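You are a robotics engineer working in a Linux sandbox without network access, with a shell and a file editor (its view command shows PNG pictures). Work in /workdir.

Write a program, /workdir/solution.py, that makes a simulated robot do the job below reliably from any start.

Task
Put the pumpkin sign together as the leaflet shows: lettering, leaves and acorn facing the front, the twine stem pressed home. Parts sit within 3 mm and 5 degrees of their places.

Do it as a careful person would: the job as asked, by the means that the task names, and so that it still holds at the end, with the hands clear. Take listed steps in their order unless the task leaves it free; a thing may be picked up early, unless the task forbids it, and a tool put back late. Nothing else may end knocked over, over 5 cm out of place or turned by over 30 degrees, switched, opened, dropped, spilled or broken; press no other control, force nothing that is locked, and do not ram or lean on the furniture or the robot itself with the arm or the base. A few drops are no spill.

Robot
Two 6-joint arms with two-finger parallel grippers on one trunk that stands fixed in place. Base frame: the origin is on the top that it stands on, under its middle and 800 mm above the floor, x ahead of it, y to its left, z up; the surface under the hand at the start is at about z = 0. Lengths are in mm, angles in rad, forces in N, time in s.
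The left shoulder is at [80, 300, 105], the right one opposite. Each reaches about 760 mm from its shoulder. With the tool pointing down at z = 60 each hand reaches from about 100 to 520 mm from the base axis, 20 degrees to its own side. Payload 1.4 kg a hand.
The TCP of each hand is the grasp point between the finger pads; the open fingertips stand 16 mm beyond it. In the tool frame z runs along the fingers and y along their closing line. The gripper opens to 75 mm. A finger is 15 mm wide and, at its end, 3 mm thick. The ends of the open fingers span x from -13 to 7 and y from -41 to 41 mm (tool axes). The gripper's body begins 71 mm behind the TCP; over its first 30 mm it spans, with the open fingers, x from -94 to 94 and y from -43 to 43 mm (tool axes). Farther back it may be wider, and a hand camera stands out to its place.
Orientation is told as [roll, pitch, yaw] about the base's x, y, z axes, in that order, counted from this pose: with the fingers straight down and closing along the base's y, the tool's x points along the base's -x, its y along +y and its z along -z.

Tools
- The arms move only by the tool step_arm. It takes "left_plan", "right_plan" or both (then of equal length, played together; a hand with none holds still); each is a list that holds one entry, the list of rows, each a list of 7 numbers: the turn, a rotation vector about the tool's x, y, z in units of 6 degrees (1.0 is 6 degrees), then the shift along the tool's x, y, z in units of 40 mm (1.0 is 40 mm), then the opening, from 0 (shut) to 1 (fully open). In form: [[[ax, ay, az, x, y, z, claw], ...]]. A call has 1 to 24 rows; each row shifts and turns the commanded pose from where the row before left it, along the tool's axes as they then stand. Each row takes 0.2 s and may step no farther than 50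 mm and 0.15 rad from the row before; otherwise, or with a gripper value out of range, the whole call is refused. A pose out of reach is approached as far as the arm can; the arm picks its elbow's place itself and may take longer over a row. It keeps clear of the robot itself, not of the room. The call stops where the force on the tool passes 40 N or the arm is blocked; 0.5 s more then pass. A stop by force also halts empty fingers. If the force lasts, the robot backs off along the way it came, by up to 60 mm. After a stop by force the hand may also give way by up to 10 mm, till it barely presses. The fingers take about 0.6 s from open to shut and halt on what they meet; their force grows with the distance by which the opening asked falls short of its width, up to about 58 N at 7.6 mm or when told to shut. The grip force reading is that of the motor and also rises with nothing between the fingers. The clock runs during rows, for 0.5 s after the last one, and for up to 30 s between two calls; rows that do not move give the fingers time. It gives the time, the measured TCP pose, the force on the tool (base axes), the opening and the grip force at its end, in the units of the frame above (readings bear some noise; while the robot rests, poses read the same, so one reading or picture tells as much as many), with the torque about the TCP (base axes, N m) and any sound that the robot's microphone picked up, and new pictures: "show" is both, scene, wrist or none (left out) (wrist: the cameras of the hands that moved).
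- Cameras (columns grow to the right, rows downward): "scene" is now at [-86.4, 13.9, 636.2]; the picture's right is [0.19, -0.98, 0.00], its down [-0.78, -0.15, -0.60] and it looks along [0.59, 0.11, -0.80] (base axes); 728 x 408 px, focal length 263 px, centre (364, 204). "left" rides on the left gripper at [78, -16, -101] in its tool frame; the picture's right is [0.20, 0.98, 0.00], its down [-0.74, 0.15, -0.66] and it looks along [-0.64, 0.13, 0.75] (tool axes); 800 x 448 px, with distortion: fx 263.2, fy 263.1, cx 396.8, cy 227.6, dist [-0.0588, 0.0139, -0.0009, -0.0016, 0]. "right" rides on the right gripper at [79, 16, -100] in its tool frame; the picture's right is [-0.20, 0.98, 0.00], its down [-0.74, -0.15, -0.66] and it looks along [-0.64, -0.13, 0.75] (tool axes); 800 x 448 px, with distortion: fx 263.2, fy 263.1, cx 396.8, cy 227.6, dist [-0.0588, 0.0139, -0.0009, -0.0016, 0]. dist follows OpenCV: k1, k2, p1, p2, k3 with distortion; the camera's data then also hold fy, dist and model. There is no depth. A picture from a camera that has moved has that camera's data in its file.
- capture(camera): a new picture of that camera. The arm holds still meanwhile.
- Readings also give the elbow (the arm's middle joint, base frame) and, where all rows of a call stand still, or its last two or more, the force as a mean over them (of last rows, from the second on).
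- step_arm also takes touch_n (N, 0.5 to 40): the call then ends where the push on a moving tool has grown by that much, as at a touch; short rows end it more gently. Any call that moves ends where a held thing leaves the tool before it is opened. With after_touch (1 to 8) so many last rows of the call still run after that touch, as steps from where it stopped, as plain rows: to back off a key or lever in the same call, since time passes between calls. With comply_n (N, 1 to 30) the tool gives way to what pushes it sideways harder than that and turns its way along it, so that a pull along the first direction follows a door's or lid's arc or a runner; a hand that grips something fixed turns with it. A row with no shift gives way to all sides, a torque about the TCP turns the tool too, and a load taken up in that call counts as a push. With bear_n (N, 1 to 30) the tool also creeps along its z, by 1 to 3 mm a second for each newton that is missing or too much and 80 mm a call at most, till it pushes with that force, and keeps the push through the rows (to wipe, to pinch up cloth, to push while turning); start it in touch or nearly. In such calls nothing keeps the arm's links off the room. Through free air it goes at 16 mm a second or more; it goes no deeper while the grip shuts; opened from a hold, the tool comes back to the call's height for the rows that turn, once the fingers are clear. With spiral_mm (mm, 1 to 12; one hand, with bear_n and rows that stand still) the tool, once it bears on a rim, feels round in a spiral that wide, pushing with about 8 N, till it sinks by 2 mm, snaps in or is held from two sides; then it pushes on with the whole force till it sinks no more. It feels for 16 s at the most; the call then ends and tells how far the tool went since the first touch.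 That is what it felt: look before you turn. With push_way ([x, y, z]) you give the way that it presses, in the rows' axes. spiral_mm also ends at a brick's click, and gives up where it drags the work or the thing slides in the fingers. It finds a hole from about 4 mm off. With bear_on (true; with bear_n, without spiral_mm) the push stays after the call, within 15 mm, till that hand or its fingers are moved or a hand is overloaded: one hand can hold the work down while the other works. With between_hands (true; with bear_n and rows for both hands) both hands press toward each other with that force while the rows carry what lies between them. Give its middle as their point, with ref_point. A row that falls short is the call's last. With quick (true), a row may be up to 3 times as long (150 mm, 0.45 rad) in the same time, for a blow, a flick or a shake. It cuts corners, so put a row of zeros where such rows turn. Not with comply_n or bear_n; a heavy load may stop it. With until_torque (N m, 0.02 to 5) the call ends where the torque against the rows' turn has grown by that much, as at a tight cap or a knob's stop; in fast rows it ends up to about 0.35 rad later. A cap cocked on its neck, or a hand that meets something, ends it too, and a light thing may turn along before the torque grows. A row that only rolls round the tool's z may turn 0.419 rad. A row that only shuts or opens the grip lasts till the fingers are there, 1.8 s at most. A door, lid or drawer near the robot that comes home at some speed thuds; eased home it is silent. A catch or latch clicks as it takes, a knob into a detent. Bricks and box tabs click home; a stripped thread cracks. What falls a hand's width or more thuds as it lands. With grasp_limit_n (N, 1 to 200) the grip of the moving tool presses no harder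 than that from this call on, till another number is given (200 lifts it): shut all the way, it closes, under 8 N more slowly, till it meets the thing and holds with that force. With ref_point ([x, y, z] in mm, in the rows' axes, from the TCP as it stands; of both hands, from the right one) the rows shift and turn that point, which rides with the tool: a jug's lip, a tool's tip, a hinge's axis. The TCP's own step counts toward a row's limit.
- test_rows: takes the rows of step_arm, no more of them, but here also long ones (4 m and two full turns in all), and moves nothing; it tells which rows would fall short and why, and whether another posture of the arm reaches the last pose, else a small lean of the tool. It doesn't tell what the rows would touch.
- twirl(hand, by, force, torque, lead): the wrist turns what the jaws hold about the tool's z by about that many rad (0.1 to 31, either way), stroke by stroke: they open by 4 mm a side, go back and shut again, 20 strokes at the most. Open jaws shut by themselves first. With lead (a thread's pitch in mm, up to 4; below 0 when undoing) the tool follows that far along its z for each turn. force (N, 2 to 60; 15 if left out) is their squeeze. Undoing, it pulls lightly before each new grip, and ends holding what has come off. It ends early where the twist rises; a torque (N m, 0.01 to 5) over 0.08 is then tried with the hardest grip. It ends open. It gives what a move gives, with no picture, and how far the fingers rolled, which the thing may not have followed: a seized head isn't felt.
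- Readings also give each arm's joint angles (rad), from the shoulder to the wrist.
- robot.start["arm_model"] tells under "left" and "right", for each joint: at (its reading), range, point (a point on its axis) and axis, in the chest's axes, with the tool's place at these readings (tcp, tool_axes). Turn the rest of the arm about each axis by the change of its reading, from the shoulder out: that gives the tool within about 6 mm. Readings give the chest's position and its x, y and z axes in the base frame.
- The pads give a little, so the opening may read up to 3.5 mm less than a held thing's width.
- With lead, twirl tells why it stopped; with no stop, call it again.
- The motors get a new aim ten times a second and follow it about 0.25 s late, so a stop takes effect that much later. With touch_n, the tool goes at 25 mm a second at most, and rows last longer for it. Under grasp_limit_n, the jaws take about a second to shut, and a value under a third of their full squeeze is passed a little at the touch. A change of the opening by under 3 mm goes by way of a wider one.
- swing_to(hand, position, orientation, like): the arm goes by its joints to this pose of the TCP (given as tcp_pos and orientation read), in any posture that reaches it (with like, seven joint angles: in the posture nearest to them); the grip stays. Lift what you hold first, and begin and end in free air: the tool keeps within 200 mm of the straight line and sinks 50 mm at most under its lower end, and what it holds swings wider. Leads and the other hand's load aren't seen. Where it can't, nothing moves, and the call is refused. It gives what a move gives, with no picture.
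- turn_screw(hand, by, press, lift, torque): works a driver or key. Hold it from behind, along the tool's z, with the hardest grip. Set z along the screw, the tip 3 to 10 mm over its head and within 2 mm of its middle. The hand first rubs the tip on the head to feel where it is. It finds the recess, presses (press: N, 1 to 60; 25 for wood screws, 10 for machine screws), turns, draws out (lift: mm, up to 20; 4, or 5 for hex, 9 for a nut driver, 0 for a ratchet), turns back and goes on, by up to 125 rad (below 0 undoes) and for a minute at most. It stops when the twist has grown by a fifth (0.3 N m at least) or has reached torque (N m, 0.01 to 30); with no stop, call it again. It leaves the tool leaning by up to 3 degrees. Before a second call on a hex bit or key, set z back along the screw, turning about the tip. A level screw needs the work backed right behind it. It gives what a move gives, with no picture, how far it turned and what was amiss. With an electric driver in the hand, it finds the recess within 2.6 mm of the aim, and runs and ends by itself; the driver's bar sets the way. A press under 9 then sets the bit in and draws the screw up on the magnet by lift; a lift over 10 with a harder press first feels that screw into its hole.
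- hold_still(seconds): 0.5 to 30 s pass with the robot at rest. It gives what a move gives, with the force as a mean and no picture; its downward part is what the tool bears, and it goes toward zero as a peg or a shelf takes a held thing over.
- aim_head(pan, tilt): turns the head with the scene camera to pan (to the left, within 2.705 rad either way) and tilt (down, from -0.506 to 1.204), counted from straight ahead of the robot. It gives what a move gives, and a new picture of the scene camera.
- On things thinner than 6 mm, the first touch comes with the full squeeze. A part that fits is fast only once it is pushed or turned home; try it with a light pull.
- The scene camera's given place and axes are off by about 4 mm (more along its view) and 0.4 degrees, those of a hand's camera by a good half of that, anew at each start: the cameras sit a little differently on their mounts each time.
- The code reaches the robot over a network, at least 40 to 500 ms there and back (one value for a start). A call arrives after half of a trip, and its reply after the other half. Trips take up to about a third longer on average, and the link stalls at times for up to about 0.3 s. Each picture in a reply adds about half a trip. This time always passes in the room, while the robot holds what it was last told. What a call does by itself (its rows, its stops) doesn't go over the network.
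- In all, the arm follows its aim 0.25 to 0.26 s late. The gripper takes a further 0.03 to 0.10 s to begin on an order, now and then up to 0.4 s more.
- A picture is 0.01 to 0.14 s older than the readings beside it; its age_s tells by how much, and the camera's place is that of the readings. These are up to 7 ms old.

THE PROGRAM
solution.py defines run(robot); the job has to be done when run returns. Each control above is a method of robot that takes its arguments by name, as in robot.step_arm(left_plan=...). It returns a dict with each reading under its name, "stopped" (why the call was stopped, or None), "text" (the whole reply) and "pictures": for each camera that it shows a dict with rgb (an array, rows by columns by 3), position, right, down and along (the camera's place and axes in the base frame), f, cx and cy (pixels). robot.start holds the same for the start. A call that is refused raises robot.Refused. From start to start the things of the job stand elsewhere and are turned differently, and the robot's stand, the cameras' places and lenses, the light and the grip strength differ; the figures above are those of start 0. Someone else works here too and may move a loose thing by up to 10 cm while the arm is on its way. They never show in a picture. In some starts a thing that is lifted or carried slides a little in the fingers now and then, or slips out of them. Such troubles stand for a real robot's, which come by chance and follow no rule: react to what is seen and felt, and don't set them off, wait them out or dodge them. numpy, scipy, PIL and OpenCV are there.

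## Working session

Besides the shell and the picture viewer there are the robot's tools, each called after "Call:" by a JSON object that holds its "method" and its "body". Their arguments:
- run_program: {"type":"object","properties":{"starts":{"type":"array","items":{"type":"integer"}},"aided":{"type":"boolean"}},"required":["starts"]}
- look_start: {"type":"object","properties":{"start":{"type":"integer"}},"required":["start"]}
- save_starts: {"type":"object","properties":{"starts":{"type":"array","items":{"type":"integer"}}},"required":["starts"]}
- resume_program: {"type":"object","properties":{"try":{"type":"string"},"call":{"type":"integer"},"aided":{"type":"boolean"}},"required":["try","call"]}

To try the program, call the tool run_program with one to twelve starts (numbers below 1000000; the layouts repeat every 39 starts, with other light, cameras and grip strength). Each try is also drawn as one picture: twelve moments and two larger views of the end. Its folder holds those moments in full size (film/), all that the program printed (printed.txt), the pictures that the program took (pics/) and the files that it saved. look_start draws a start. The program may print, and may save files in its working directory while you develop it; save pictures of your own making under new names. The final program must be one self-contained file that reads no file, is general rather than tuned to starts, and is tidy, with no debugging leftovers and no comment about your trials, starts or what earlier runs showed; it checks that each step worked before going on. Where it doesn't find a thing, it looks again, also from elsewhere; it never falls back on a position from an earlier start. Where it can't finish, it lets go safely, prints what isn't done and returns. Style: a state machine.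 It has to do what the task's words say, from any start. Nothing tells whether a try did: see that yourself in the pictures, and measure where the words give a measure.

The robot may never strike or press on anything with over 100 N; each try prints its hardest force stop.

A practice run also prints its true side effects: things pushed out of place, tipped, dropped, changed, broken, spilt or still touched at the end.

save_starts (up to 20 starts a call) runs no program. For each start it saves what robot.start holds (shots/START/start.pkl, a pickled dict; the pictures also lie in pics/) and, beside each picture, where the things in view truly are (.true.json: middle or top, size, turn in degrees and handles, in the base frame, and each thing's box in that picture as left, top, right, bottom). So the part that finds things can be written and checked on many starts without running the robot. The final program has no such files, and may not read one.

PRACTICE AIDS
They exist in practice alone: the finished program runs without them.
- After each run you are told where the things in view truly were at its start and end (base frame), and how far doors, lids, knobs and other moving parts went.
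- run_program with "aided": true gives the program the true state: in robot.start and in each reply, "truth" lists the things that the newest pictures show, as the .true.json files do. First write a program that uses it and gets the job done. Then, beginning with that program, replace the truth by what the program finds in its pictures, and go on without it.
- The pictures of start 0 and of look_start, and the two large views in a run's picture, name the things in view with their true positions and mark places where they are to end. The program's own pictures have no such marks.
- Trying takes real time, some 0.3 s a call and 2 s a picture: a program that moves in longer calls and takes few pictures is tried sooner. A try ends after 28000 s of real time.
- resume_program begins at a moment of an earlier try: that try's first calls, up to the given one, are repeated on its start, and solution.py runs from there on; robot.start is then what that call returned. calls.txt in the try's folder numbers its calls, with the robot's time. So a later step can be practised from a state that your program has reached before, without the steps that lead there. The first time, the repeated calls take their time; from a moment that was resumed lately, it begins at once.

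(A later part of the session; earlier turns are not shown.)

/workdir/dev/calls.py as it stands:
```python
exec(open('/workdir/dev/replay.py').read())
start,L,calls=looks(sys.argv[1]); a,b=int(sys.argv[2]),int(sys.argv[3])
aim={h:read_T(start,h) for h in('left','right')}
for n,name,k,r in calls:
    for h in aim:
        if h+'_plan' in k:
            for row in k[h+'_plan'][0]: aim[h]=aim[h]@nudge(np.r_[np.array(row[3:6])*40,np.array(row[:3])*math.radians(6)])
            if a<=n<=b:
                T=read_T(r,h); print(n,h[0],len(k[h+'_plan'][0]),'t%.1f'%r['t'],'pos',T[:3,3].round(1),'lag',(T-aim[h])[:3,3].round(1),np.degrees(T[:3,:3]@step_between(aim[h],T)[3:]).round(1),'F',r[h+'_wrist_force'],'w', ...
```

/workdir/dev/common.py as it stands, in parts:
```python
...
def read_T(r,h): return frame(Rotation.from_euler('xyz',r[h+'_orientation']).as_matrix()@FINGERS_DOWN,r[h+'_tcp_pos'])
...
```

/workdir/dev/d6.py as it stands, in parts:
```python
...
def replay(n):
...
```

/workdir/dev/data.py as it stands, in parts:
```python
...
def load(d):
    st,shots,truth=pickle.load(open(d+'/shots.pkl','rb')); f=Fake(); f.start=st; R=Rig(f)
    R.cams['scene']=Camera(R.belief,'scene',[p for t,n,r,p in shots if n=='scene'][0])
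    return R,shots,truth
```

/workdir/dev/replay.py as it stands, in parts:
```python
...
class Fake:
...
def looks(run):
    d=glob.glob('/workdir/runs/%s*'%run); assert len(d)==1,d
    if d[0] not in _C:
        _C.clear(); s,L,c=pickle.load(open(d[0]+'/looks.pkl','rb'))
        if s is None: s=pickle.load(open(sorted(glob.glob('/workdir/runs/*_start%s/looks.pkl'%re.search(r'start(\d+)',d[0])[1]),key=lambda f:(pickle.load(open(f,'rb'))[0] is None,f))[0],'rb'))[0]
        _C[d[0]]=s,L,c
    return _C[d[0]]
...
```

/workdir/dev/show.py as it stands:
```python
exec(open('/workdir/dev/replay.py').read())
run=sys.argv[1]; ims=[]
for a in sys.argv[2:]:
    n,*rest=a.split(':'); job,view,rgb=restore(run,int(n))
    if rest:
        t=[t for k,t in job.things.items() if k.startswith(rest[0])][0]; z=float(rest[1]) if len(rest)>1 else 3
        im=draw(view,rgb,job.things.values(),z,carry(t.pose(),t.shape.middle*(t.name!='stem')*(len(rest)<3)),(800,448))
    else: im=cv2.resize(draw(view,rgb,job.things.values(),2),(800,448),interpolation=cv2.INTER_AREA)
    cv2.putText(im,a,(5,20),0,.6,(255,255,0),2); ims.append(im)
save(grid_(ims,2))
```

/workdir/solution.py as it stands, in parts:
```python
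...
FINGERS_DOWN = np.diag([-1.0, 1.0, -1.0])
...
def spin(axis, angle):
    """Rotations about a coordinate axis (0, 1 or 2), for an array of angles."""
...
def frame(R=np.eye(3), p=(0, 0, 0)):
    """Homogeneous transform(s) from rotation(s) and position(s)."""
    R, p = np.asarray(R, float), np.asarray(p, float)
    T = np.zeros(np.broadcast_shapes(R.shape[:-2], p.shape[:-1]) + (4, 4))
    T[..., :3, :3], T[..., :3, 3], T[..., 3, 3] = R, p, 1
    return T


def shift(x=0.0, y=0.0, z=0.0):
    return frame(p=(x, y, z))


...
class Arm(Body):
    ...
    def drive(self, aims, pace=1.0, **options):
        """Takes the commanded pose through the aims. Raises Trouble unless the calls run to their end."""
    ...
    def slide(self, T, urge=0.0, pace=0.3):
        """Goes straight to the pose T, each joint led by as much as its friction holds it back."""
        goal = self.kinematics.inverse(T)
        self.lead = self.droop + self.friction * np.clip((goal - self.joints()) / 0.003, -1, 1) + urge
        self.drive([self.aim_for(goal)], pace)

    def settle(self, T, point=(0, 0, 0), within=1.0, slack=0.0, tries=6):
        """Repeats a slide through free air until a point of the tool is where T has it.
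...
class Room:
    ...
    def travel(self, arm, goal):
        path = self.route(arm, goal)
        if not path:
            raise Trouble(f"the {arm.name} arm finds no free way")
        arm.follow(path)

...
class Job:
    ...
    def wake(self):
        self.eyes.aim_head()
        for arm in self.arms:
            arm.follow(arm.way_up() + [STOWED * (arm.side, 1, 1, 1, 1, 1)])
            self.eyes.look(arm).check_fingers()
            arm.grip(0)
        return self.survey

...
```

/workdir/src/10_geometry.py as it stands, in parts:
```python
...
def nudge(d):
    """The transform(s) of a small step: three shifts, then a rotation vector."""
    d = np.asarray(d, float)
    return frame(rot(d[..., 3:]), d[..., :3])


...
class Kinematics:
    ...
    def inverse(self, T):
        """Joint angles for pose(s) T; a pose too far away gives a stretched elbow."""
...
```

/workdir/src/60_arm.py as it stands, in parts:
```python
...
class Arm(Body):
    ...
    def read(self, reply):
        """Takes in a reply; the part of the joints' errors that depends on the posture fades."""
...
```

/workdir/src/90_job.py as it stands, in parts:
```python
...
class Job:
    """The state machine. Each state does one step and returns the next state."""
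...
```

```bash
cd /workdir && sed -n '/^class View/,$p' src/50_vision.py
```

```text
class View:
    """A picture, valid until the robot moves. Poses are in the camera's frame."""

    def __init__(self, camera, picture, room):
        rgb = picture["rgb"].astype(np.float32)
        self.camera, self.room, self.random = camera, room, room.random
        self.image = blurred(rgb, 0.6) @ CONTRAST.T
        shades = shades_of(blurred(rgb, 0.8))
        camera.note_wood(shades)
        red, blue, bright = np.moveaxis(shades - camera.wood.astype(np.float32), -1, 0)
        tints = np.zeros((DARK + 1,) + red.shape, np.float32)
        for material, (redness, blueness, stray, dimmest, brightest) in TINTS.items():
            beyond = np.maximum(np.maximum(dimmest - bright, bright - brightest), 0) / 0.25
            tints[material] = np.exp(-(((red - redness) ** 2 + (blue - blueness) ** 2) / stray ** 2 + beyond ** 2) / 2)
        self.tints, self.levels = tints, {}
        self.meshes, self.balls = [], np.zeros((0, 4))
        self.seen, self.missed = {}, set()

    def level(self, blur):
        """Edge directions (as doubled angles) and colour classes at one degree of blur."""
        if blur not in self.levels:
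            image = blurred(self.image, blur * 0.8)
            slope = (cv2.Sobel(image, -1, 1, 0) + 1j * cv2.Sobel(image, -1, 0, 1)) * (0.5 + blur) / 8
            faint = 3 + 0.035 * image[..., 0]
            edges = np.sum(slope ** 2, -1) / (np.sum(np.abs(slope) ** 2, -1) + faint ** 2)
            edges[[0, -1]] = edges[:, [0, -1]] = 0
            self.levels[blur] = edges, np.array([blurred(tint, blur * 0.7) for tint in self.tints])
        return self.levels[blur]

    def attend(self, subject):
        """Notes what may stand in front of the subject: the other things and the arms."""
        back, balls = inv(self.camera.pose()), []
        self.meshes = [(thing.shape, back @ thing.pose()) for thing in self.room.things.values()
                       if thing.known and thing is not subject]
        for arm in self.room.arms:
            T = back @ arm.pose()
            self.meshes.append((PALM, T))
            if arm is not subject:
                self.meshes += [(FINGERS[side], T @ shift(y=side * arm.width / 2)) for side in FINGERS]
            centres, radii = arm.balls(arm.joints(), arm.width)
            big = radii > 22
            balls.append(np.c_[carry(back, centres[big]), radii[big]])
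        balls = np.concatenate(balls)
        self.balls = balls[np.linalg.norm(balls[:, :3], axis=1) > balls[:, 3] + 5]

    def blocked(self, points):
        ranges, rays = np.linalg.norm(points, axis=1), unit(points)
        along = rays @ self.balls[:, :3].T
        near = np.sum(self.balls[:, :3] ** 2, 1) - along ** 2 < self.balls[:, 3] ** 2
        covered = (near & (along > 0) & (along < ranges[:, None])).any(1)
        for mesh, T in self.meshes:
            middle = carry(T, mesh.middle)
            reach = np.clip(rays @ middle, 0, ranges)
            near = ~covered & (np.linalg.norm(rays * reach[:, None] - middle, axis=1) < mesh.radius)
            if near.any():
                covered[near] = hidden(points[near], carry(T, mesh.corners))
        return covered

    def rate(self, marks, poses, blur):
        """How well the picture bears out the marks at each pose, as a length of edge in pixels."""
        edges, tints = self.level(blur)
        pixels = self.camera.project(carry(poses, marks.places)) + 0.5

        def cells(offset):
            columns, rows = np.moveaxis((pixels + offset * marks.normals).astype(int), -1, 0)
            return np.clip(rows, 0, edges.shape[0] - 1), np.clip(columns, 0, edges.shape[1] - 1)

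        edge = np.maximum((edges[cells(0)] * (marks.normals @ (1, -1j)) ** 2).real, 0)
        inside, outside = (tints[(marks.materials, *cells(side * (blur + 1)))] for side in (-1, 1))
        coloured = marks.free & (marks.materials < BROWN)
        worth = np.where(coloured, edge * (0.3 + 0.4 * inside) + 0.7 * inside - 0.5 * outside - 0.35, 0.7 * edge - 0.3)
        return worth.sum(-1) * marks.spacing

    def search(self, mesh, T, cov, count=300, blurs=(4, 4, 4, 2, 2, 1)):
        """The best pose near T that a shrinking cloud of guesses finds, and its rating."""
        marks = Marks(self, mesh, T, max(2.0, 0.07 * self.camera.focal[0] * mesh.radius / np.linalg.norm(T[:3, 3])))
        if len(marks.places) < 8:
            return T, -math.inf
        slopes, prior = marks.slopes(self.camera, T), np.linalg.inv(cov)
        grip, best = slopes.T @ slopes / len(slopes), np.zeros((1, 6))
        for turn, blur in enumerate(blurs):
            spread = np.linalg.inv(prior + grip / (0.55 * blur) ** 2) if turn else cov * 1.5
            steps = self.random.normal(size=(count * (1 if turn else 3), 6)) @ np.linalg.cholesky(spread).T
            steps = np.r_[best, steps + best[self.random.integers(len(best), size=len(steps))]]
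            rating = self.rate(marks, T @ nudge(steps), blur)
            rating -= np.sum(steps @ prior * steps, 1) * 0.003 * len(slopes) * marks.spacing
            best = steps[np.argsort(-rating)[:count // 25 + 1]]
        return T @ nudge(best[0]), rating.max()

    def offsets(self, marks, T, reach):
        """For each mark, how far along its normal the likeliest edge lies, and how clear that is."""
        steps = np.arange(-reach - 1, reach + 1.01, 0.5)
        line = self.camera.project(carry(T, marks.places))[:, None] + steps[:, None] * marks.normals[:, None]
        aside = marks.normals[:, None, ::-1] * (1, -1)
        profile = sum(sample(self.image, line + k * aside) for k in (-1, 0, 1)) / 3
        slope = np.linalg.norm(profile[:, 2:] - profile[:, :-2], axis=2)
        before, peak, after, steps = slope[:, :-2], slope[:, 1:-1], slope[:, 2:], steps[2:-2]
        clear = peak / (2.5 + 0.02 * profile[:, 2:-2, 0])
        score = np.where((peak >= after) & (peak > before), np.sqrt(clear), 0) * np.exp(-(steps / reach) ** 2)
        for material in set(marks.materials[marks.free]) & set(TINTS):
            some = marks.free & (marks.materials == material)
            inside, outside = (sample(self.tints[material], line[some, 2:-2] + side * marks.normals[some, None])
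                               for side in (-2, 2))
            score[some] *= 1 + 0.7 * (inside - outside)
        pick = np.arange(len(score)), score.argmax(1)
        bend = np.minimum(before[pick] - 2 * peak[pick] + after[pick], -1e-6)
        offsets = steps[pick[1]] + np.clip(0.25 * (before[pick] - after[pick]) / bend, -0.25, 0.25)
        return offsets, np.clip((clear[pick] - 0.7) / 1.5, 0, 1) * (score[pick] > 0)

    def fit(self, mesh, guess, T, cov, reaches=(4, 3, 3, 2, 2)):
        """Pulls the mesh from guess onto the picture's edges, held back by the prior (T, cov)."""
        prior = np.linalg.inv(cov)
        for reach in reaches:
            marks = Marks(self, mesh, guess, 2.0 if mesh.radius * 4 < np.linalg.norm(guess[:3, 3]) else 3.0)
            if len(marks.places) < 12:
                return NOT_IN_SIGHT
            offsets, clear = self.offsets(marks, guess, reach)
            slopes = np.c_[marks.slopes(self.camera, guess), marks.free]
            behind, step = step_between(guess, T), np.zeros(7)
            for _ in range(3):
                misses = offsets - slopes @ step
                weights = clear / (1 + (misses / (0.3 * reach)) ** 2) * marks.spacing / 2.5
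                information = (slopes.T * weights) @ slopes + np.diag([0] * 6 + [12])
                pull = (slopes.T * weights) @ offsets
                step = np.linalg.solve(information + block_diag(prior, 0), pull + np.r_[prior @ behind, 0])
            guess = guess @ nudge(step[:6])
        swell = information[:6, 6] / information[6, 6]
        information, pull = information[:6, :6] - np.outer(swell, information[6, :6]), pull[:6] - swell * pull[6]
        support = np.mean((np.abs(offsets - slopes @ step) < 0.9) * np.minimum(2 * clear, 1))
        return Sighting(guess, information, pull - information @ step[:6], support,
                        float(self.rate(marks, guess, 1)), len(marks.places) * marks.spacing, marks.share)

    def sight(self, body, mesh, play=0.0, guess=None):
        """Fits the mesh near where the body is expected."""
        T, H = body.seen_from(self.camera)
        cov = body.belief.spread(H) + sigmas(0.1, 0.001) + play
        return self.fit(mesh, self.search(mesh, T, cov)[0] if guess is None else guess, T, cov)

    def learn(self, body, sighting):
        T, H = body.seen_from(self.camera)
        flaws = sigmas(3, 0.015) if body.name == "leaflet" else sigmas(0.12, 0.002)
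        soften = np.linalg.inv(np.eye(6) + sighting.information @ flaws)
        pull = sighting.pull + sighting.information @ step_between(T, sighting.pose)
        body.belief.learn(H, soften @ sighting.information, soften @ pull)
        self.seen[body] = sighting
        self.missed.discard(body)

    def check_fingers(self):
        """Learns from the empty fingers how the camera sits on its hand."""
        arm = self.camera.parent
        self.attend(arm)
        sighting = self.sight(arm, finger_pair(arm.width))
        if sighting.plausible():
            self.learn(arm, sighting)

    def follow(self, thing, play, rival=0.0, margin=0.0):
        """Learns from a thing that is where it was, or has shifted within play. Tells whether it is missed.

        A shift must fit better than staying put, by margin, and better than the quality rival.
        """
        self.attend(thing)
        marks = Marks(self, thing.shape, thing.seen_from(self.camera)[0], 4)
        if marks.share < 0.2 or len(marks.places) < 18:
            return False
        still, shifted = self.sight(thing, thing.shape), self.sight(thing, thing.shape, play)
        better = shifted.rating > still.rating + 0.05 * still.length + 8 or not still.plausible()
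        if better and shifted.convincing() and shifted.quality() > max(rival, margin and still.quality() + margin):
            thing.loosen(play)
            self.learn(thing, shifted)
        elif still.plausible():
            self.learn(thing, still)
        elif marks.share > 0.5 and rival < 0.88:
            self.missed.add(thing)
        return thing in self.missed

    def spots(self, thing, count):
        """Points on the rays where the thing's colour gathers, the likeliest first."""
        habit, cell = HABITS[thing.name], 4
        x, y = np.meshgrid(np.arange(40, 720, cell), np.arange(-700, 700, cell), indexing="ij")
        places = np.stack([x, y, 0 * x + max(habit.anchor[2], 25)], -1)
        points = carry(inv(self.camera.pose()), places)
        tint = sample(self.level(1)[1][habit.material], self.camera.project(points)) * self.camera.shows(points, 1)
        self.attend(thing)
        tint[tint > 0.1] *= ~self.blocked(points[tint > 0.1])
        response = blurred(tint, 0.3 * habit.size / cell) - blurred(tint, 0.9 * habit.size / cell)
        window = np.ones((int(0.3 * habit.size / cell) * 2 + 1,) * 2)
        peaks = (response == cv2.dilate(response, window)) & (response > 0.04)
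        peaks[peaks] = box_gaps(places[peaks], *self.room.bounds()) > -20
        return places[peaks][np.argsort(-response[peaks])[:count]]

    def guesses(self, thing, spots, finalists=14):
        """Tries the thing at the spots in all its stances. Gives (sighting, pose, covariance), best first."""
        habit, here = HABITS[thing.name], self.camera.pose()
        self.attend(thing)
        doubt, eye, seeds = thing.belief.spread(self.camera.sway()), here[:3, 3], []
        for spot, level, T in itertools.product(spots, self.room.levels(thing), habit.stances):
            anchor = carry(T, habit.anchor)
            place = eye + (spot - eye) * (anchor[2] + level - eye[2]) / (spot[2] - eye[2])
            T = frame(p=place - anchor) @ T
            if not self.room.bears(thing, T, level):
                continue
            own, common = habit.looseness(T, 0.15 * habit.size, 0.2), adjoint(inv(T) @ here)
            cov = own + common @ doubt @ common.T
            seeds.append((self.search(habit.mesh, inv(here) @ T, cov, 40, (4,))[1], T, own, cov))
        found = []
        for _, T, own, cov in sorted(seeds, key=lambda seed: -seed[0])[:finalists]:
            start = inv(here) @ T
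            sighting = self.fit(habit.mesh, self.search(habit.mesh, start, cov)[0], start, cov)
            if sighting is not NOT_IN_SIGHT:
                found.append((sighting, T, own))
        return sorted(found, key=lambda guess: -guess[0].rating)

    def discover(self, thing, spots):
        """Looks for the thing at the spots, whichever way it lies. Tells whether it is there."""
        habit = HABITS[thing.name]
        for sighting, stance, cov in self.guesses(thing, spots)[:1]:
            log("   discover", thing.name, sighting.support, sighting.rating / sighting.length, sighting.share, carry(self.camera.pose() @ sighting.pose, habit.anchor), (self.camera.pose() @ sighting.pose)[2, :3])
            if sighting.convincing():
                thing.restart(nearest_stance(stance, self.camera.pose() @ sighting.pose, habit.anchor), cov)
                thing.known, thing.play = True, habit.looseness(thing.pose(), 6, 0.12)
                again = self.sight(thing, habit.mesh, guess=sighting.pose)
                self.learn(thing, again if again.plausible() else sighting)
                return True
        return False


def nearest_stance(stance, T, anchor):
    """The stance, slid and turned on the table to where T is."""
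    turn = T[:3, :3] @ stance[:3, :3].T
    stance = turned(2, math.atan2(turn[1, 0] - turn[0, 1], turn[0, 0] + turn[1, 1])) @ stance
    return frame(p=(carry(T, anchor) - carry(stance, anchor)) * (1, 1, 0)) @ stance
```

```bash
cd /workdir && d=runs/018_start76; awk '$1>=100 && $1<=162' $d/log.txt | grep -v "site " | cut -c1-150; python dev/show.py 018_start76 26 27 28 29 31 33
```

```text
 101 219    look 21 left tray:0.96/0.25/0.9 foot:0.83/0.50/0.4 rest:0.77/0.43/0.4 stem:0.88/0.45/0.7 
 102 220       settle 1 1.5 [ 1.35  0.27 -0.42]
 103 221       settle 1 1.2 [ 0.01  0.42 -0.69]
 104 223 take left foot width 29.4 29.5 miss [-0.17  0.38  0.69 -0.   -0.    0.  ]
 107 225       settle 1 2.5 [1.09 0.47 0.05]
 107 225 lifted [ 1.09  0.47 17.05] [ -2.4   0.  -12.5] 29.4
 109 226    look 22 left tray:0.94/0.24/1.7 foot:0.91/0.47/0.7 rest:0.80/0.40/1.1 stem:0.70/0.46/1.5 
 109 226 STATE deliver foot
 109 226 deliver 3.0
 113 237    look 23 left tray:0.98/0.54/0.3 foot:0.79/0.35/0.1 leaf:0.91/0.31/0.5 
 115 239       settle 2 2 [-0.68 -1.15  0.47]
 117 242 set down [-1.23 -0.29  0.61 -0.01  0.01 -0.  ] [ 0.1 -2.2  4.4]
 123 247    look 24 left tray:0.88/0.38/1.8 foot:0.91/0.43/1.7 leaf:0.94/0.27/1.8 
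 123 247 STATE choose foot
 123 247 STATE fetch board
 127 256    look 25 left rest:0.92/0.54/1.4 board:0.82/0.19/0.9 leafl:1.00/0.88/1.8 
 127 256 pick (np.float64(1.143112014370609), 'right', 18)
 132 271    look 26 right rest:0.98/0.55/3.4 board:0.86/0.18/3.5 leafl:0.88/0.60/2.7 
 137 281    look 27 right board:0.93/0.28/3.8 leafl:1.00/0.70/2.9 
 140 284       settle 3 1.5 [ 0.98 -0.52 -0.24]
 142 285    look 28 right board:0.94/0.30/1.4 leafl:1.00/0.72/1.0 
 145 288       settle 3 1.5 [0.39 0.03 1.79]
 149 291       settle 4 1.2 [ 1.48 -0.03  2.53]
 150 293 take right board width 17.8 18 miss [-2.53 -1.45 -0.3  -0.   -0.01  0.  ]
 155 298       settle 2 2.5 [-0.72  0.77  4.52]
 155 298 lifted [-0.72  0.77 33.52] [-1.5 -3.9 -4. ] 17.8
 157 299    look 29 right board:0.75/0.17/3.1 leafl:1.00/0.68/0.7 
 157 299 STATE deliver board
 157 299 deliver 2.94
 157 299 STATE insert board
 158 299    look 30 scene tray:0.94/0.34/0.1 foot:0.97/0.47/0.2 rest:0.94/0.55/0.1 board:0.97/0.20/5.0 leafl:0.94/0.48/0.2 
 159 303 !! stopped in row 9 (right hand): the held thing left the tool; the commanded pose is now the measured one None False
 159 303 TROUBLE the right arm was stopped: stopped in row 9 (right hand): the held thing left the tool; the commanded pose is now the measured one
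 159 303 STATE recover board
 161 305 STATE choose board
```

View /workdir/v/a.jpg

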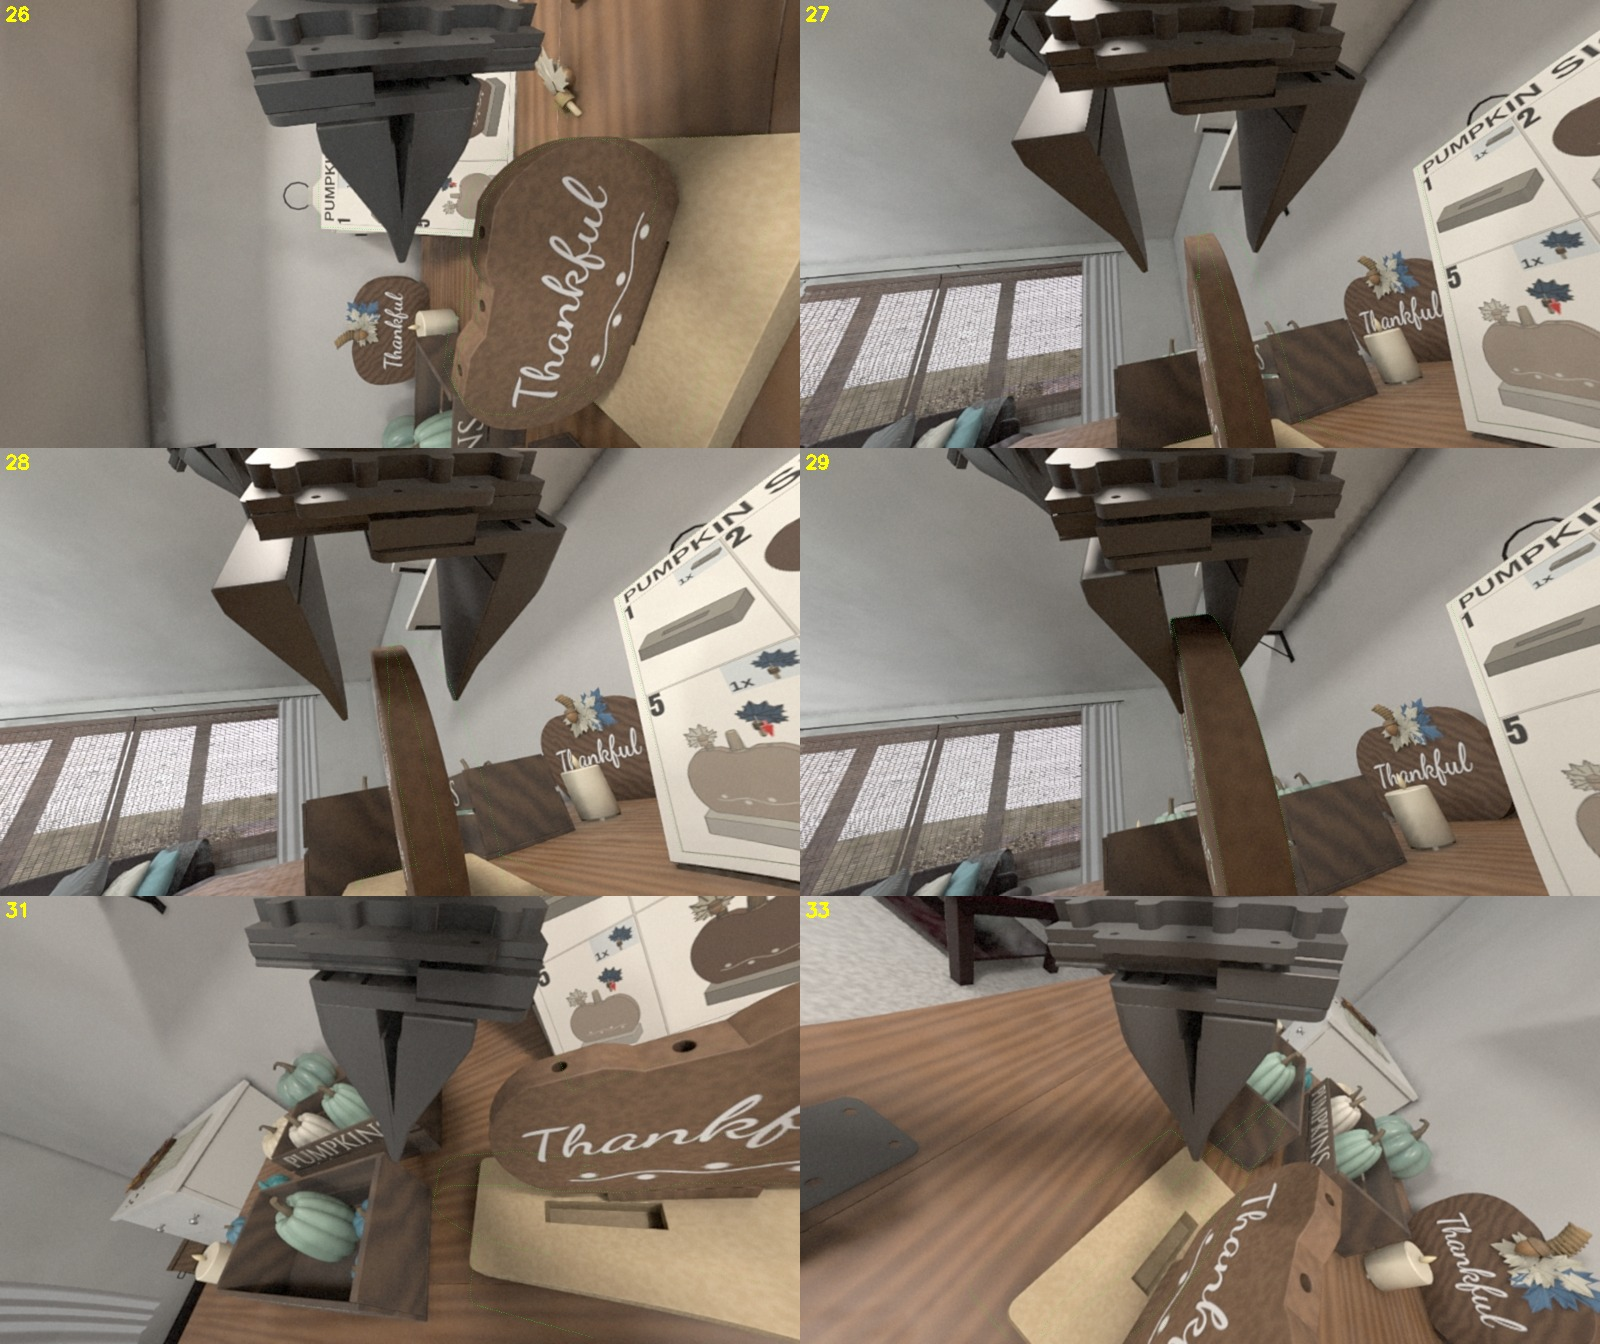

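```bash
cd /workdir && python dev/calls.py 018_start76 151 159 | cut -c1-140; d=runs/018_start97; grep -v "site \|settle\|  in \|look\|  down\|STATE [rc]" $d/log.txt | awk '$1>=100' | cut -c1-130 | awk 'NR<34 || /TROUBLE|take|pick|STATE|!!/' | head -100
```

```text
151 r 5 t295.4 pos [287.7 391.2 165.2] lag [  1.8  -3.2 -46.3] [-6.5  2.2 -0.5] F [2.0, 7.3, -3.3] w 17.8 
152 r 1 t296.2 pos [284.7 392.3 171.9] lag [  2.2  -2.4 -47.6] [-6.3  2.  -0.5] F [-3.0, -7.6, -4.5] w 17.8 
153 r 1 t297.2 pos [287.8 392.2 186.6] lag [ -0.2  -0.3 -40.2] [-5.3  1.9 -0.3] F [5.1, 15.1, -0.3] w 17.8 
154 r 1 t298.0 pos [286.5 391.1 182.8] lag [  2.9  -2.9 -48. ] [-6.1  2.1 -0.5] F [-3.3, -7.4, -4.7] w 17.8 
155 r 1 t298.8 pos [285.1 391.3 194.8] lag [  1.1  -1.4 -44.6] [-5.9  2.1  0. ] F [-1.5, -3.9, -4.0] w 17.8 
159 r 24 t303.4 pos [320.7 282.7 291.6] lag [ 98.3 297.2  39.6] [ 3.8  2.  -7.9] F [-2.8, -6.1, -2.6] w 0.0 stopped in row 9 (right hand): t
 103 201 pick (np.float64(1.4241179134232294), 'right', 18)
 122 238 take right board width 17.8 18 miss [ 0.31 -0.05 -0.95  0.    0.    0.  ]
 126 242 lifted [ 0.76  0.31 30.35] [ -6.5 -14.2  -5.8] 17.8
 128 243 STATE deliver board
 128 243 deliver 3.0
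 128 243 STATE insert board
 134 259 watcher [140.78 -11.72 124.19]
 136 260    discover foot 0.68 0.08 0.79 [161.53 138.92  24.4 ] [-0.01 -0.01  1.  ]
 138 272 watcher [125.54  92.22  87.  ]
 140 273    discover foot 0.58 0.05 0.69 [162.78 114.02  25.26] [-0. -0.  1.]
 142 284 watcher [-187.41   25.98  195.34]
 144 285    discover foot 0.88 0.36 0.63 [163.   155.62  24.18] [ 0. -0.  1.]
 147 285    at [ 59.14 -36.41  44.95] [ 0.59 -0.84  0.59] [ 0.6  1.6 -1.6]
 147 285 TROUBLE the foot has moved
 149 290 STATE deliver board
 158 316 watcher [150.74 -40.2   98.87]
 163 330 watcher [ 55.78 118.36 137.99]
 167 339 watcher [-188.96    8.06   65.77]
 172 340    at [-2.64 -5.75 48.39] [-0.64  2.59  2.81] [-4.  -5.4 -3.4]
 176 345    at [ 0.87  3.41 31.95] [ 0.08  0.32 -0.43] [-3.2 -9.9 -3.7]
 184 351    at [16.15 -4.35 16.11] [-0.63 -5.95 -0.77] [-2.7 -5.5 -3.5]
 190 357    at [-16.21  -0.5   32.04] [0.48 6.06 1.18] [-1.8 -6.  -2.9]
 196 362    at [ 0.37  3.06 24.33] [ 0.12  0.14 -0.21] [1.6 2.2 0.2]
 213 378    at [ 0.47 -1.81 20.93] [0.22 0.7  0.2 ] [ -3.2 -10.   -2.3]
 222 386    at [14.79 -3.17 15.62] [-0.71 -5.08 -0.53] [ 0.8  1.4 -1.1]
 231 395    at [-15.88   1.01  36.27] [0.49 5.85 0.95] [-1.4 -1.1 -0.6]
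 240 404    at [15.39  1.24 16.53] [-0.5  -5.   -1.14] [-1.1 -1.7 -2.1]
 252 415    at [-12.96  -2.48  21.31] [0.4 5.1 1.2] [ 3.6  9.1 -2. ]
 259 421    at [12.89  0.82 17.75] [-0.7  -3.86 -0.86] [-1.3 -2.4 -2.3]
 268 429    at [-12.33   0.45  30.05] [0.45 4.06 1.  ] [ 0.2  0.  -2.5]
 276 437    at [15.16  0.5  17.73] [-0.6  -4.73 -1.16] [-4.1 -9.1 -3.1]
 283 443    at [-13.75  -1.52  23.66] [0.48 4.53 0.99] [-1.2 -1.5 -0.6]
 291 450    at [ 0.05  2.35 23.15] [-0.    0.01 -0.12] [-0.6 -0.6 -1.5]
 483 625 TROUBLE the board does not go in
 485 629 STATE deliver board
 540 686 !! stopped in row 6 (right hand): the arm was blocked; the commanded pose is now the measured one None False
 540 686 TROUBLE the right arm was stopped: stopped in row 6 (right hand): the arm was blocked; the commanded pose is now the meas
 542 689 STATE deliver board
 608 758 STATE fetch foot
 613 773 pick (np.float64(3.0), 'left', 29.5)
 630 795 take left foot width 29.2 29.5 miss [-0.02 -0.97  0.69 -0.    0.    0.  ]
 636 800 STATE deliver foot
 649 815 STATE fetch board
 654 825 pick (np.float64(1.3089957948054016), 'left', 18)
 669 850 take left board width 17.8 18 miss [-0.85 -0.36 -0.61  0.01  0.   -0.  ]
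 675 855 STATE deliver board
 707 907 take right board width 17.8 18 miss [ 0.13  2.03  1.98 -0.01  0.   -0.01]
 714 913 STATE deliver board
 714 913 STATE insert board
 736 948 TROUBLE something is in the way of the right hand
 738 950 STATE deliver board
 738 950 STATE insert board
 791 1008 STATE press board
 810 1027 STATE fetch stem
 816 1043 pick (np.float64(2.96), 'left', 20)
 832 1073 take left stem width 18.1 20 miss [ 0.15 -0.6  -0.25 -0.    0.01 -0.  ]
 838 1077 STATE deliver stem
 838 1077 STATE insert stem
 885 1130 STATE press stem
 890 1136 !! None snap False
 904 1149 STATE fetch acorn spray
 909 1165 pick (np.float64(1.3760038958685474), 'left', 5)
 927 1194 TROUBLE something is in the way of the left hand
 929 1197 STATE fetch acorn spray
 933 1207 pick (np.float64(0.8765000627069501), 'left', 5)
 933 1207 STATE move_aside acorn spray
 952 1240 take left acorn spray width 5.9 5 miss [-0.14  0.31 -0.06 -0.   -0.   -0.  ]
 957 1245 STATE deliver acorn spray
 970 1263 STATE fetch acorn spray
 974 1271 pick (np.float64(1.6529999999999998), 'left', 5)
 988 1289 take left acorn spray width 6.3 5 miss [ 0.33 -0.64  0.58  0.    0.    0.  ]
 995 1295 STATE deliver acorn spray
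1023 1339 take right acorn spray width 3.3 5 miss [-0.36  0.91  0.11 -0.    0.   -0.  ]
1030 1344 STATE deliver acorn spray
1030 1344 STATE insert acorn spray
1037 1361 TROUBLE something is in the way of the right hand
1037 1361 STATE deliver acorn spray
1037 1361 STATE insert acorn spray
1042 1368 TROUBLE something is in the way of the right hand
1042 1368 STATE deliver acorn spray
1042 1368 STATE insert acorn spray
1047 1374 TROUBLE something is in the way of the right hand
1047 1374 STATE give_up acorn spray
1061 1393 STATE finish acorn spray
```

```bash
cd /workdir && cat > dev/calls.py <<'E'
exec(open('/workdir/dev/replay.py').read())
start,L,calls=looks(sys.argv[1]); job=Job(Fake(start)); K={a.name:a.nominal for a in job.arms}
aim={h:read_T(start,h) for h in('left','right')}; R=[int(x) for x in sys.argv[2:]]
for n,name,k,r in calls:
    for h in aim:
        if h+'_plan' in k:
            for row in k[h+'_plan'][0]: aim[h]=aim[h]@nudge(np.r_[np.array(row[3:6])*40,np.array(row[:3])*math.radians(6)])
            T=read_T(r,h); q=K[h].inverse(T)
            if any(a<=n<=b for a,b in zip(R[::2],R[1::2])):
                print(n,h[0],len(k[h+'_plan'][0]),'pos',T[:3,3].round(1),'q',q.round(2),'aim-q',((K[h].inverse(aim[h])-q)*1000).round().astype(int),'F',np.round(r[h+'_wrist_force']).astype(int),'w',r[h+'_width'],(r['stopped'] or '')[:60])
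            if r['stopped'] or 'out of reach' in r['text']: aim[h]=T
print(K['left'].low,K['left'].high)
E
python dev/calls.py 018_start97 177 190 730 736 920 927 1033 1047 | tr -s ' '
```

```text
177 r 2 pos [281.5 379.1 167. ] q [ 1.18 1.02 0.74 0.03 -0.35 -0.02] aim-q [ 2 7 -23 -63 -15 -7] F [2 5 1] w 17.8 
178 r 1 pos [284.9 377.8 166.8] q [ 1.17 1.02 0.74 0.03 -0.36 -0.02] aim-q [ -3 10 -45 -47 -9 -6] F [ 1 2 -1] w 17.8 
179 r 1 pos [283.2 378.6 166. ] q [ 1.17 1.02 0.74 0.03 -0.35 -0.02] aim-q [ 0 11 -50 -42 -6 -7] F [ -3 -10 -3] w 17.8 
180 r 1 pos [284.1 377.8 167.1] q [ 1.17 1.02 0.73 0.05 -0.36 -0.02] aim-q [ -2 5 -45 -49 -11 -8] F [-2 -5 -4] w 17.8 
181 r 1 pos [283.7 378.1 167.1] q [ 1.17 1.02 0.73 0.05 -0.35 -0.02] aim-q [ 0 -4 -24 -69 -4 -8] F [-2 -4 -3] w 17.8 
185 r 3 pos [286.7 381.5 160.1] q [ 1.16 1. 0.87 -0.18 -0.38 -0. ] aim-q [ -6 -43 -11 -76 -12 8] F [ 4 9 -3] w 17.8 
186 r 1 pos [288.1 379.3 167.7] q [ 1.16 0.98 0.89 -0.19 -0.38 0. ] aim-q [ -7 -39 -19 -70 -11 9] F [ 2 8 -4] w 17.8 
187 r 2 pos [287.7 379.7 169.4] q [ 1.16 0.98 0.88 -0.19 -0.38 0. ] aim-q [ 0 -2 -39 -56 -7 0] F [ 0 0 -3] w 17.8 
733 r 1 pos [133.4 32.5 157.4] q [ 1.19 -0.55 2.66 -0.29 -0.36 -0.04] aim-q [ -12 8 43 -172 -22 6] F [ 0 -1 1] w 17.8 
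734 r 1 pos [134. 34.1 156.2] q [ 1.18 -0.54 2.66 -0.31 -0.37 -0.04] aim-q [ -15 9 41 -168 -21 5] F [-1 0 0] w 17.8 
735 r 2 pos [133.8 37.3 159.1] q [ 1.18 -0.53 2.65 -0.32 -0.37 -0.04] aim-q [ -14 3 22 -168 -18 5] F [ 0 -2 0] w 17.8 
736 r 1 pos [133.8 33.9 169.5] q [ 1.18 -0.57 2.66 -0.32 -0.37 -0.03] aim-q [ -14 -7 43 -150 -16 3] F [1 4 2] w 17.8 
920 l 2 pos [ 287.5 -155.5 78.4] q [-0.86 0.52 1.68 0.24 0.56 -1.17] aim-q [ 0 15 -7 -13 2 -20] F [ 2 -1 0] w 25.9 
921 l 1 pos [ 283.7 -159.9 76.6] q [-0.88 0.52 1.69 0.23 0.54 -1.18] aim-q [ 2 9 7 -7 8 -21] F [2 0 1] w 25.9 
922 l 2 pos [ 279.5 -157. 75.3] q [-0.88 0.52 1.7 0.24 0.57 -1.19] aim-q [ 6 9 1 13 24 -18] F [0 0 1] w 25.9 
925 l 2 pos [ 284.6 -164.4 66. ] q [-0.88 0.55 1.68 0.21 0.54 -1.2 ] aim-q [ -1 21 -22 -2 5 -16] F [-6 8 0] w 25.9 
926 l 1 pos [ 281.3 -168.7 65.6] q [-0.9 0.56 1.67 0.21 0.53 -1.2 ] aim-q [ 2 21 -16 10 9 -15] F [-5 5 0] w 25.9 
927 l 2 pos [ 293.1 -161.2 67.8] q [-0.86 0.56 1.67 0.21 0.55 -1.19] aim-q [ 9 13 3 0 25 -17] F [ 0 -1 1] w 25.9 
1034 r 24 pos [161.9 137.5 273.8] q [ 1.32 0.44 0.76 1.29 -0.09 -0.11] aim-q [ -1 -65 122 -86 -10 1] F [-1 -6 -4] w 3.3 
1035 r 2 pos [139. 147.2 271.2] q [ 1.36 0.54 0.58 1.4 -0.12 -0.08] aim-q [ 1 -82 162 -104 -7 4] F [ -1 -10 -7] w 3.3 
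1036 r 1 pos [137.5 149.1 268.9] q [ 1.37 0.54 0.59 1.39 -0.11 -0.08] aim-q [ -1 -104 174 -114 -3 -5] F [3 8 7] w 3.3 
1037 r 1 pos [133.8 148.5 271.2] q [ 1.38 0.52 0.62 1.37 -0.11 -0.07] aim-q [ -1 -110 174 -118 1 -9] F [1 3 2] w 3.3 
1040 r 2 pos [135.2 149.1 266.3] q [ 1.37 0.53 0.62 1.38 -0.12 -0.07] aim-q [ -7 -91 144 -97 0 -2] F [1 7 4] w 3.3 
1041 r 1 pos [133.5 149.5 266.6] q [ 1.37 0.53 0.62 1.38 -0.11 -0.07] aim-q [ -4 -98 154 -108 4 -6] F [0 0 0] w 3.3 
1042 r 1 pos [135.4 146.8 271.7] q [ 1.37 0.51 0.63 1.37 -0.1 -0.08] aim-q [ -9 -106 166 -110 1 -8] F [2 9 7] w 3.3 
1045 r 1 pos [135.8 144.9 272.8] q [ 1.37 0.51 0.63 1.37 -0.11 -0.08] aim-q [ -6 -71 134 -93 -8 -2] F [ -2 -10 -9] w 3.3 
1046 r 1 pos [135. 147.8 274. ] q [ 1.37 0.51 0.62 1.37 -0.1 -0.08] aim-q [ -3 -82 152 -102 0 -5] F [-2 -9 -9] w 3.3 
1047 r 1 pos [134.6 145.6 271.1] q [ 1.37 0.5 0.65 1.36 -0.11 -0.08] aim-q [ -5 -99 150 -100 -6 -6] F [ 2 10 6] w 3.3 
[-2.4 -1.536 0.34 -1.536 -1.536 -2.059] [2.4 2.059 3.054 1.536 1.536 2.059]
```

```bash
cd /workdir && python dev/calls.py 018_start97 536 552 596 608 690 700 | tr -s ' ' | cut -c1-150; python - <<'E'
import pickle
s,L,c=pickle.load(open('/workdir/runs/018_start97/looks.pkl','rb'))
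for n,name,k,r in c:
    if n==540: print([l for l in r['text'].split('\n') if not l.startswith(('left_','chest','head'))], list(r))
E
```

```text
536 r 2 pos [282.9 381.6 140. ] q [ 1.18 1.02 0.87 -0.13 -0.35 -0.01] aim-q [ 2 49 41 167 13 8] F [3 5 7] w 17.8 
540 r 6 pos [284.9 382.4 142.8] q [ 1.17 1.02 0.88 -0.17 -0.34 0. ] aim-q [ 7 116 44 285 16 0] F [-2 -7 0] w 17.8 stopped in row 6 (right hand): the a
541 r 5 pos [284. 381.7 157.3] q [ 1.18 1.01 0.81 -0.07 -0.34 0. ] aim-q [ -2 -40 13 -115 -9 0] F [-2 -6 -4] w 17.8 
542 r 2 pos [286.4 381.3 180.6] q [ 1.17 1.02 0.72 0.01 -0.34 -0. ] aim-q [ -3 -46 29 -117 -10 -3] F [ -4 -10 -6] w 17.8 
543 l 21 pos [226.5 416.3 360.4] q [ 0.65 -0.59 1.47 1.26 0.05 -0.01] aim-q [-53 20 -14 17 -48 -22] F [ 2 -2 0] w 0.0 
546 r 1 pos [285. 380. 185.2] q [ 1.17 1.02 0.68 0.06 -0.34 -0. ] aim-q [ -3 -25 10 -102 -7 -3] F [ 0 -1 -3] w 17.8 
547 r 1 pos [285.4 379.7 191.4] q [ 1.17 1.02 0.66 0.08 -0.34 -0.01] aim-q [ -5 -44 42 -131 -9 0] F [ 2 5 -2] w 17.8 
548 l 23 pos [379.8 454.9 77.6] q [ 0.58 0.4 1.54 1.14 0.1 -0.72] aim-q [-7 29 -2 7 2 -6] F [0 0 3] w 0.0 
597 r 1 pos [283.4 382.1 146.2] q [ 1.17 1. 0.92 -0.21 -0.35 -0. ] aim-q [ -5 -39 20 -118 -7 10] F [ 7 15 1] w 17.8 
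598 r 9 pos [283.9 381. 139.5] q [ 1.17 1. 0.96 -0.27 -0.35 0. ] aim-q [-4 60 17 94 -2 6] F [-3 -8 4] w 17.8 
602 r 5 pos [282.4 382.2 142.3] q [ 1.18 1. 0.96 -0.27 -0.35 0.01] aim-q [ -4 2 23 -18 -7 -3] F [-2 -5 2] w 17.8 
603 r 2 pos [282.5 381.4 140. ] q [ 1.18 1. 0.97 -0.27 -0.35 0.01] aim-q [ -3 3 16 -17 -7 -4] F [2 3 1] w 53.6 
604 r 2 pos [279.3 367.3 122.8] q [ 1.17 0.95 1.09 -0.31 -0.35 0.01] aim-q [ -5 -29 13 -49 -8 -1] F [ 4 9 -1] w 53.6 
605 r 3 pos [276.8 334.9 132.9] q [ 1.15 0.8 1.33 -0.41 -0.38 0. ] aim-q [ -8 -21 16 -49 -9 -6] F [ 4 9 -1] w 53.6 
691 r 1 pos [244. -12.5 294.1] q [ 1.32 -0.43 1.98 0.44 0.56 -0.55] aim-q [-16 -47 72 -70 -14 -11] F [0 4 2] w 53.6 
692 r 1 pos [246.8 -17.3 293.2] q [ 1.31 -0.45 2. 0.42 0.55 -0.56] aim-q [-14 -45 75 -73 -12 -10] F [-1 3 4] w 53.6 
695 r 3 pos [261.5 -1.7 274.6] q [ 1.27 -0.37 2. 0.37 0.52 -0.58] aim-q [-13 -24 53 -68 -15 -5] F [-2 -2 -4] w 53.6 
696 r 2 pos [260.9 -3.6 282.5] q [ 1.27 -0.39 2. 0.36 0.51 -0.57] aim-q [-12 -45 61 -75 -14 1] F [-1 1 -1] w 53.6 
697 r 1 pos [259.8 -4.6 289.5] q [ 1.27 -0.4 2. 0.35 0.52 -0.57] aim-q [-11 -46 67 -72 -7 -7] F [1 2 0] w 53.6 
700 r 3 pos [270.8 7.4 270.6] q [ 1.24 -0.33 2. 0.32 0.49 -0.58] aim-q [-13 -25 48 -68 -14 -10] F [-2 -2 -2] w 53.6 
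[-2.4 -1.536 0.34 -1.536 -1.536 -2.059] [2.4 2.059 3.054 1.536 1.536 2.059]
['t: 686.3', 'right_tcp_pos: [284.9, 382.4, 142.8]', 'right_orientation: [0.358, -1.41, 1.159]', 'right_wrist_force: [-2.2, -6.7, 0.5]', 'right_wrist_torque: [-0.01, 0.04, 0.03]', 'right_width: 17.8', 'right_grip_force: 53.0', 'right_joint angles: [1.175, 1.016, 0.0, 0.878, -0.164, 1.229, 0.003]', 'right_elbow: [154.1, -73.9, 243.9]', "right joints allow a turn about the tool's z of: [1.92, -1.92]", 'stops so far: 1', 'stopped in row 6 (right hand): the arm was blocked; the commanded pose is now the measured one'] ['stopped', 'text', 't', 'left_tcp_pos', 'left_orientation', 'left_wrist_force', 'left_wrist_torque', 'left_width', 'left_grip_force', 'left_joint angles', 'left_elbow', 'right_tcp_pos', 'right_orientation', 'right_wrist_force', 'right_wrist_torque', 'right_width', 'right_grip_force', 'right_joint angles', 'right_elbow', "right joints allow a turn about the tool's z of", 'chest position', 'chest axes', 'head pan, tilt', 'stops so far', 'stopped in row 6 (right hand)']
```

```bash
cd /workdir && cat > dev/probe_tail.py <<'E'

import pickle,time
np.set_printoptions(suppress=True,linewidth=190,precision=2)
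def log(*a): pass
def checkpoint(*a): pass
def run(robot):
    job=Job(robot); job.wake(); L,R=job.arms; last=[None]
    def show(tag,arm,r=None):
        r=r or robot.hold_still(seconds=0.5); arm.read(r); last[0]=r
        print(tag,'t%.1f'%r['t'],arm.reading[:3,3],'aim-q',((arm.nominal.inverse(arm.aim)-arm.angles)*1000).round(),r['stopped'],r['text'].split('\n')[-1][:150])
    def swing(arm,T,like=True):
        k=dict(like=last[0][arm.name+'_joint angles']) if like else {}
        try: r=robot.swing_to(hand=arm.name,position=T[:3,3].tolist(),orientation=Rotation.from_matrix(T[:3,:3]@FINGERS_DOWN).as_euler('xyz').tolist(),**k)
        except robot.Refused as e: print('REFUSED',e); return
        arm.aim=T; show('  swung',arm,r); show('  still',arm)
        arm.drive([arm.aim]*3); show('  zero rows',arm)
    for T in (frame(FINGERS_DOWN,(250,-330,200)),frame(spin(1,-1.5)@FINGERS_DOWN,(480,-300,200)),frame(FINGERS_DOWN,(200,-330,24))):
        job.room.travel(R,R.kinematics.inverse(shift(z=40)@T)); R.settle(T); show('at',R); swing(R,R.aim)
        true=R.aim; R.aim=shift(3,-4,12)@R.aim; R.drive([R.aim]); R.drive([shift(z=10)@R.aim]); show('desynced',R); swing(R,R.reading); R.settle(T); show('back',R)
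        R.slide(shift(z=60)@T)
E
cat src/*.py dev/probe_tail.py > solution.py; python -c "import solution"
```

```text
(no output)
```

Call:
{"method": "run_program", "body": {"starts": [49]}}

```text
start 49: the program crashed; ended at 17 s after 9 calls; force stops 0; side effects: none; picture: runs/020_start49/film.png
truly, at the start (base frame, mm): slotted sign foot middle [219.0, 136.0, 16.0], turned -67.0 degrees; pumpkin-shaped sign board middle [337.0, 365.0, 87.0], turned -84.0 degrees; acorn spray middle [355.0, 106.0, 16.0], turned -27.0 degrees; leaf spray middle [273.0, -96.0, 51.0], turned -76.0 degrees; twine stem middle [367.0, -17.0, 39.0], turned 14.0 degrees; fabric maple leaf middle [402.0, -302.0, 0.0], its own corners [[419.0, -342.0, 0.0], [423.0, -264.0, 0.0], [379.0, -258.0, 0.0], [374.0, -343.0, 0.0]], 100% lying open; sign rest middle [337.0, 366.0, 14.0], turned -84.0 degrees; fabric maple leaf middle [517.0, -335.0, 0.0], its own corners [[538.0, -374.0, 0.0], [535.0, -295.0, 0.0], [490.0, -294.0, 0.0], [493.0, -379.0, 0.0]], 100% lying open; fabric maple leaf middle [332.0, -401.0, 0.0], its own corners [[334.0, -445.0, 0.0], [366.0, -372.0, 0.0], [326.0, -351.0, 0.0], [292.0, -430.0, 0.0]], 100% lying open; fabric maple leaf middle [265.0, -313.0, 0.0], its own corners [[306.0, -299.0, 0.0], [228.0, -289.0, 0.0], [219.0, -333.0, 0.0], [304.0, -344.0, 0.0]], 100% lying open; fabric maple leaf middle [447.0, -437.0, 0.0], its own corners [[452.0, -481.0, 0.0], [479.0, -407.0, 0.0], [438.0, -388.0, 0.0], [408.0, -468.0, 0.0]], 100% lying open; sign leaflet middle [591.0, 155.0, 133.0], turned -90.0 degrees; large pine cone middle [625.0, -284.0, 31.0], turned 0.0 degrees; sign trimmings board middle [332.0, -82.0, 13.0], turned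 -76.0 degrees; fabric maple leaf middle [565.0, -469.0, 0.0], its own corners [[532.0, -440.0, 0.0], [562.0, -513.0, 0.0], [605.0, -498.0, 0.0], [572.0, -419.0, 0.0]], 100% lying open; fabric maple leaf middle [259.0, -508.0, 0.0], its own corners [[302.0, -509.0, 0.0], [233.0, -472.0, 0.0], [209.0, -510.0, 0.0], [285.0, -550.0, 0.0]], 100% lying open
truly, at the end (base frame, mm): slotted sign foot middle [219.0, 136.0, 16.0], turned -67.0 degrees; pumpkin-shaped sign board middle [337.0, 365.0, 87.0], turned -84.0 degrees; acorn spray middle [355.0, 106.0, 16.0], turned -27.0 degrees; leaf spray middle [273.0, -96.0, 51.0], turned -76.0 degrees; twine stem middle [367.0, -17.0, 39.0], turned 14.0 degrees; sign rest middle [337.0, 366.0, 14.0], turned -84.0 degrees; fabric maple leaf middle [332.0, -401.0, 0.0], its own corners [[334.0, -445.0, 0.0], [366.0, -372.0, 0.0], [326.0, -351.0, 0.0], [292.0, -430.0, 0.0]], 100% lying open; fabric maple leaf middle [265.0, -313.0, 0.0], its own corners [[306.0, -299.0, 0.0], [228.0, -289.0, 0.0], [219.0, -333.0, 0.0], [304.0, -344.0, 0.0]], 100% lying open; fabric maple leaf middle [259.0, -508.0, 0.0], its own corners [[302.0, -509.0, 0.0], [233.0, -472.0, 0.0], [209.0, -510.0, 0.0], [285.0, -550.0, 0.0]], 100% lying open; mini pumpkin middle [330.0, 595.0, 36.0], turned -5.0 degrees; tall foam gourd middle [320.0, 667.0, 75.0], turned -76.0 degrees; wooden crate middle [300.0, 660.0, 55.0], turned 0.0 degrees; fabric maple leaf middle [402.0, -302.0, 0.0], its own corners [[419.0, -342.0, 0.0], [423.0, -264.0, 0.0], [379.0, -258.0, 0.0], [374.0, -343.0, 0.0]], 100% lying open; fabric maple leaf middle [447.0, -437.0, 0.0], its own corners [[452.0, -481.0, 0.0], [479.0, -407.0, 0.0], [438.0, -388.0, 0.0], [408.0, -468.0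, 0.0]], 100% lying open; mini pumpkin middle [477.0, 580.0, 36.0], turned -47.0 degrees
Traceback (most recent call last):
  File "solution.py", line 2220, in run
    job.room.travel(R,R.kinematics.inverse(shift(z=40)@T)); R.settle(T); show('at',R); swing(R,R.aim)
    ~~~~~~~~~~~~~~~^^^^^^^^^^^^^^^^^^^^^^^^^^^^^^^^^^^^^^^
  File "solution.py", line 1272, in travel
    raise Trouble(f"the {arm.name} arm finds no free way")
<run_path>.Trouble: the right arm finds no free way
```

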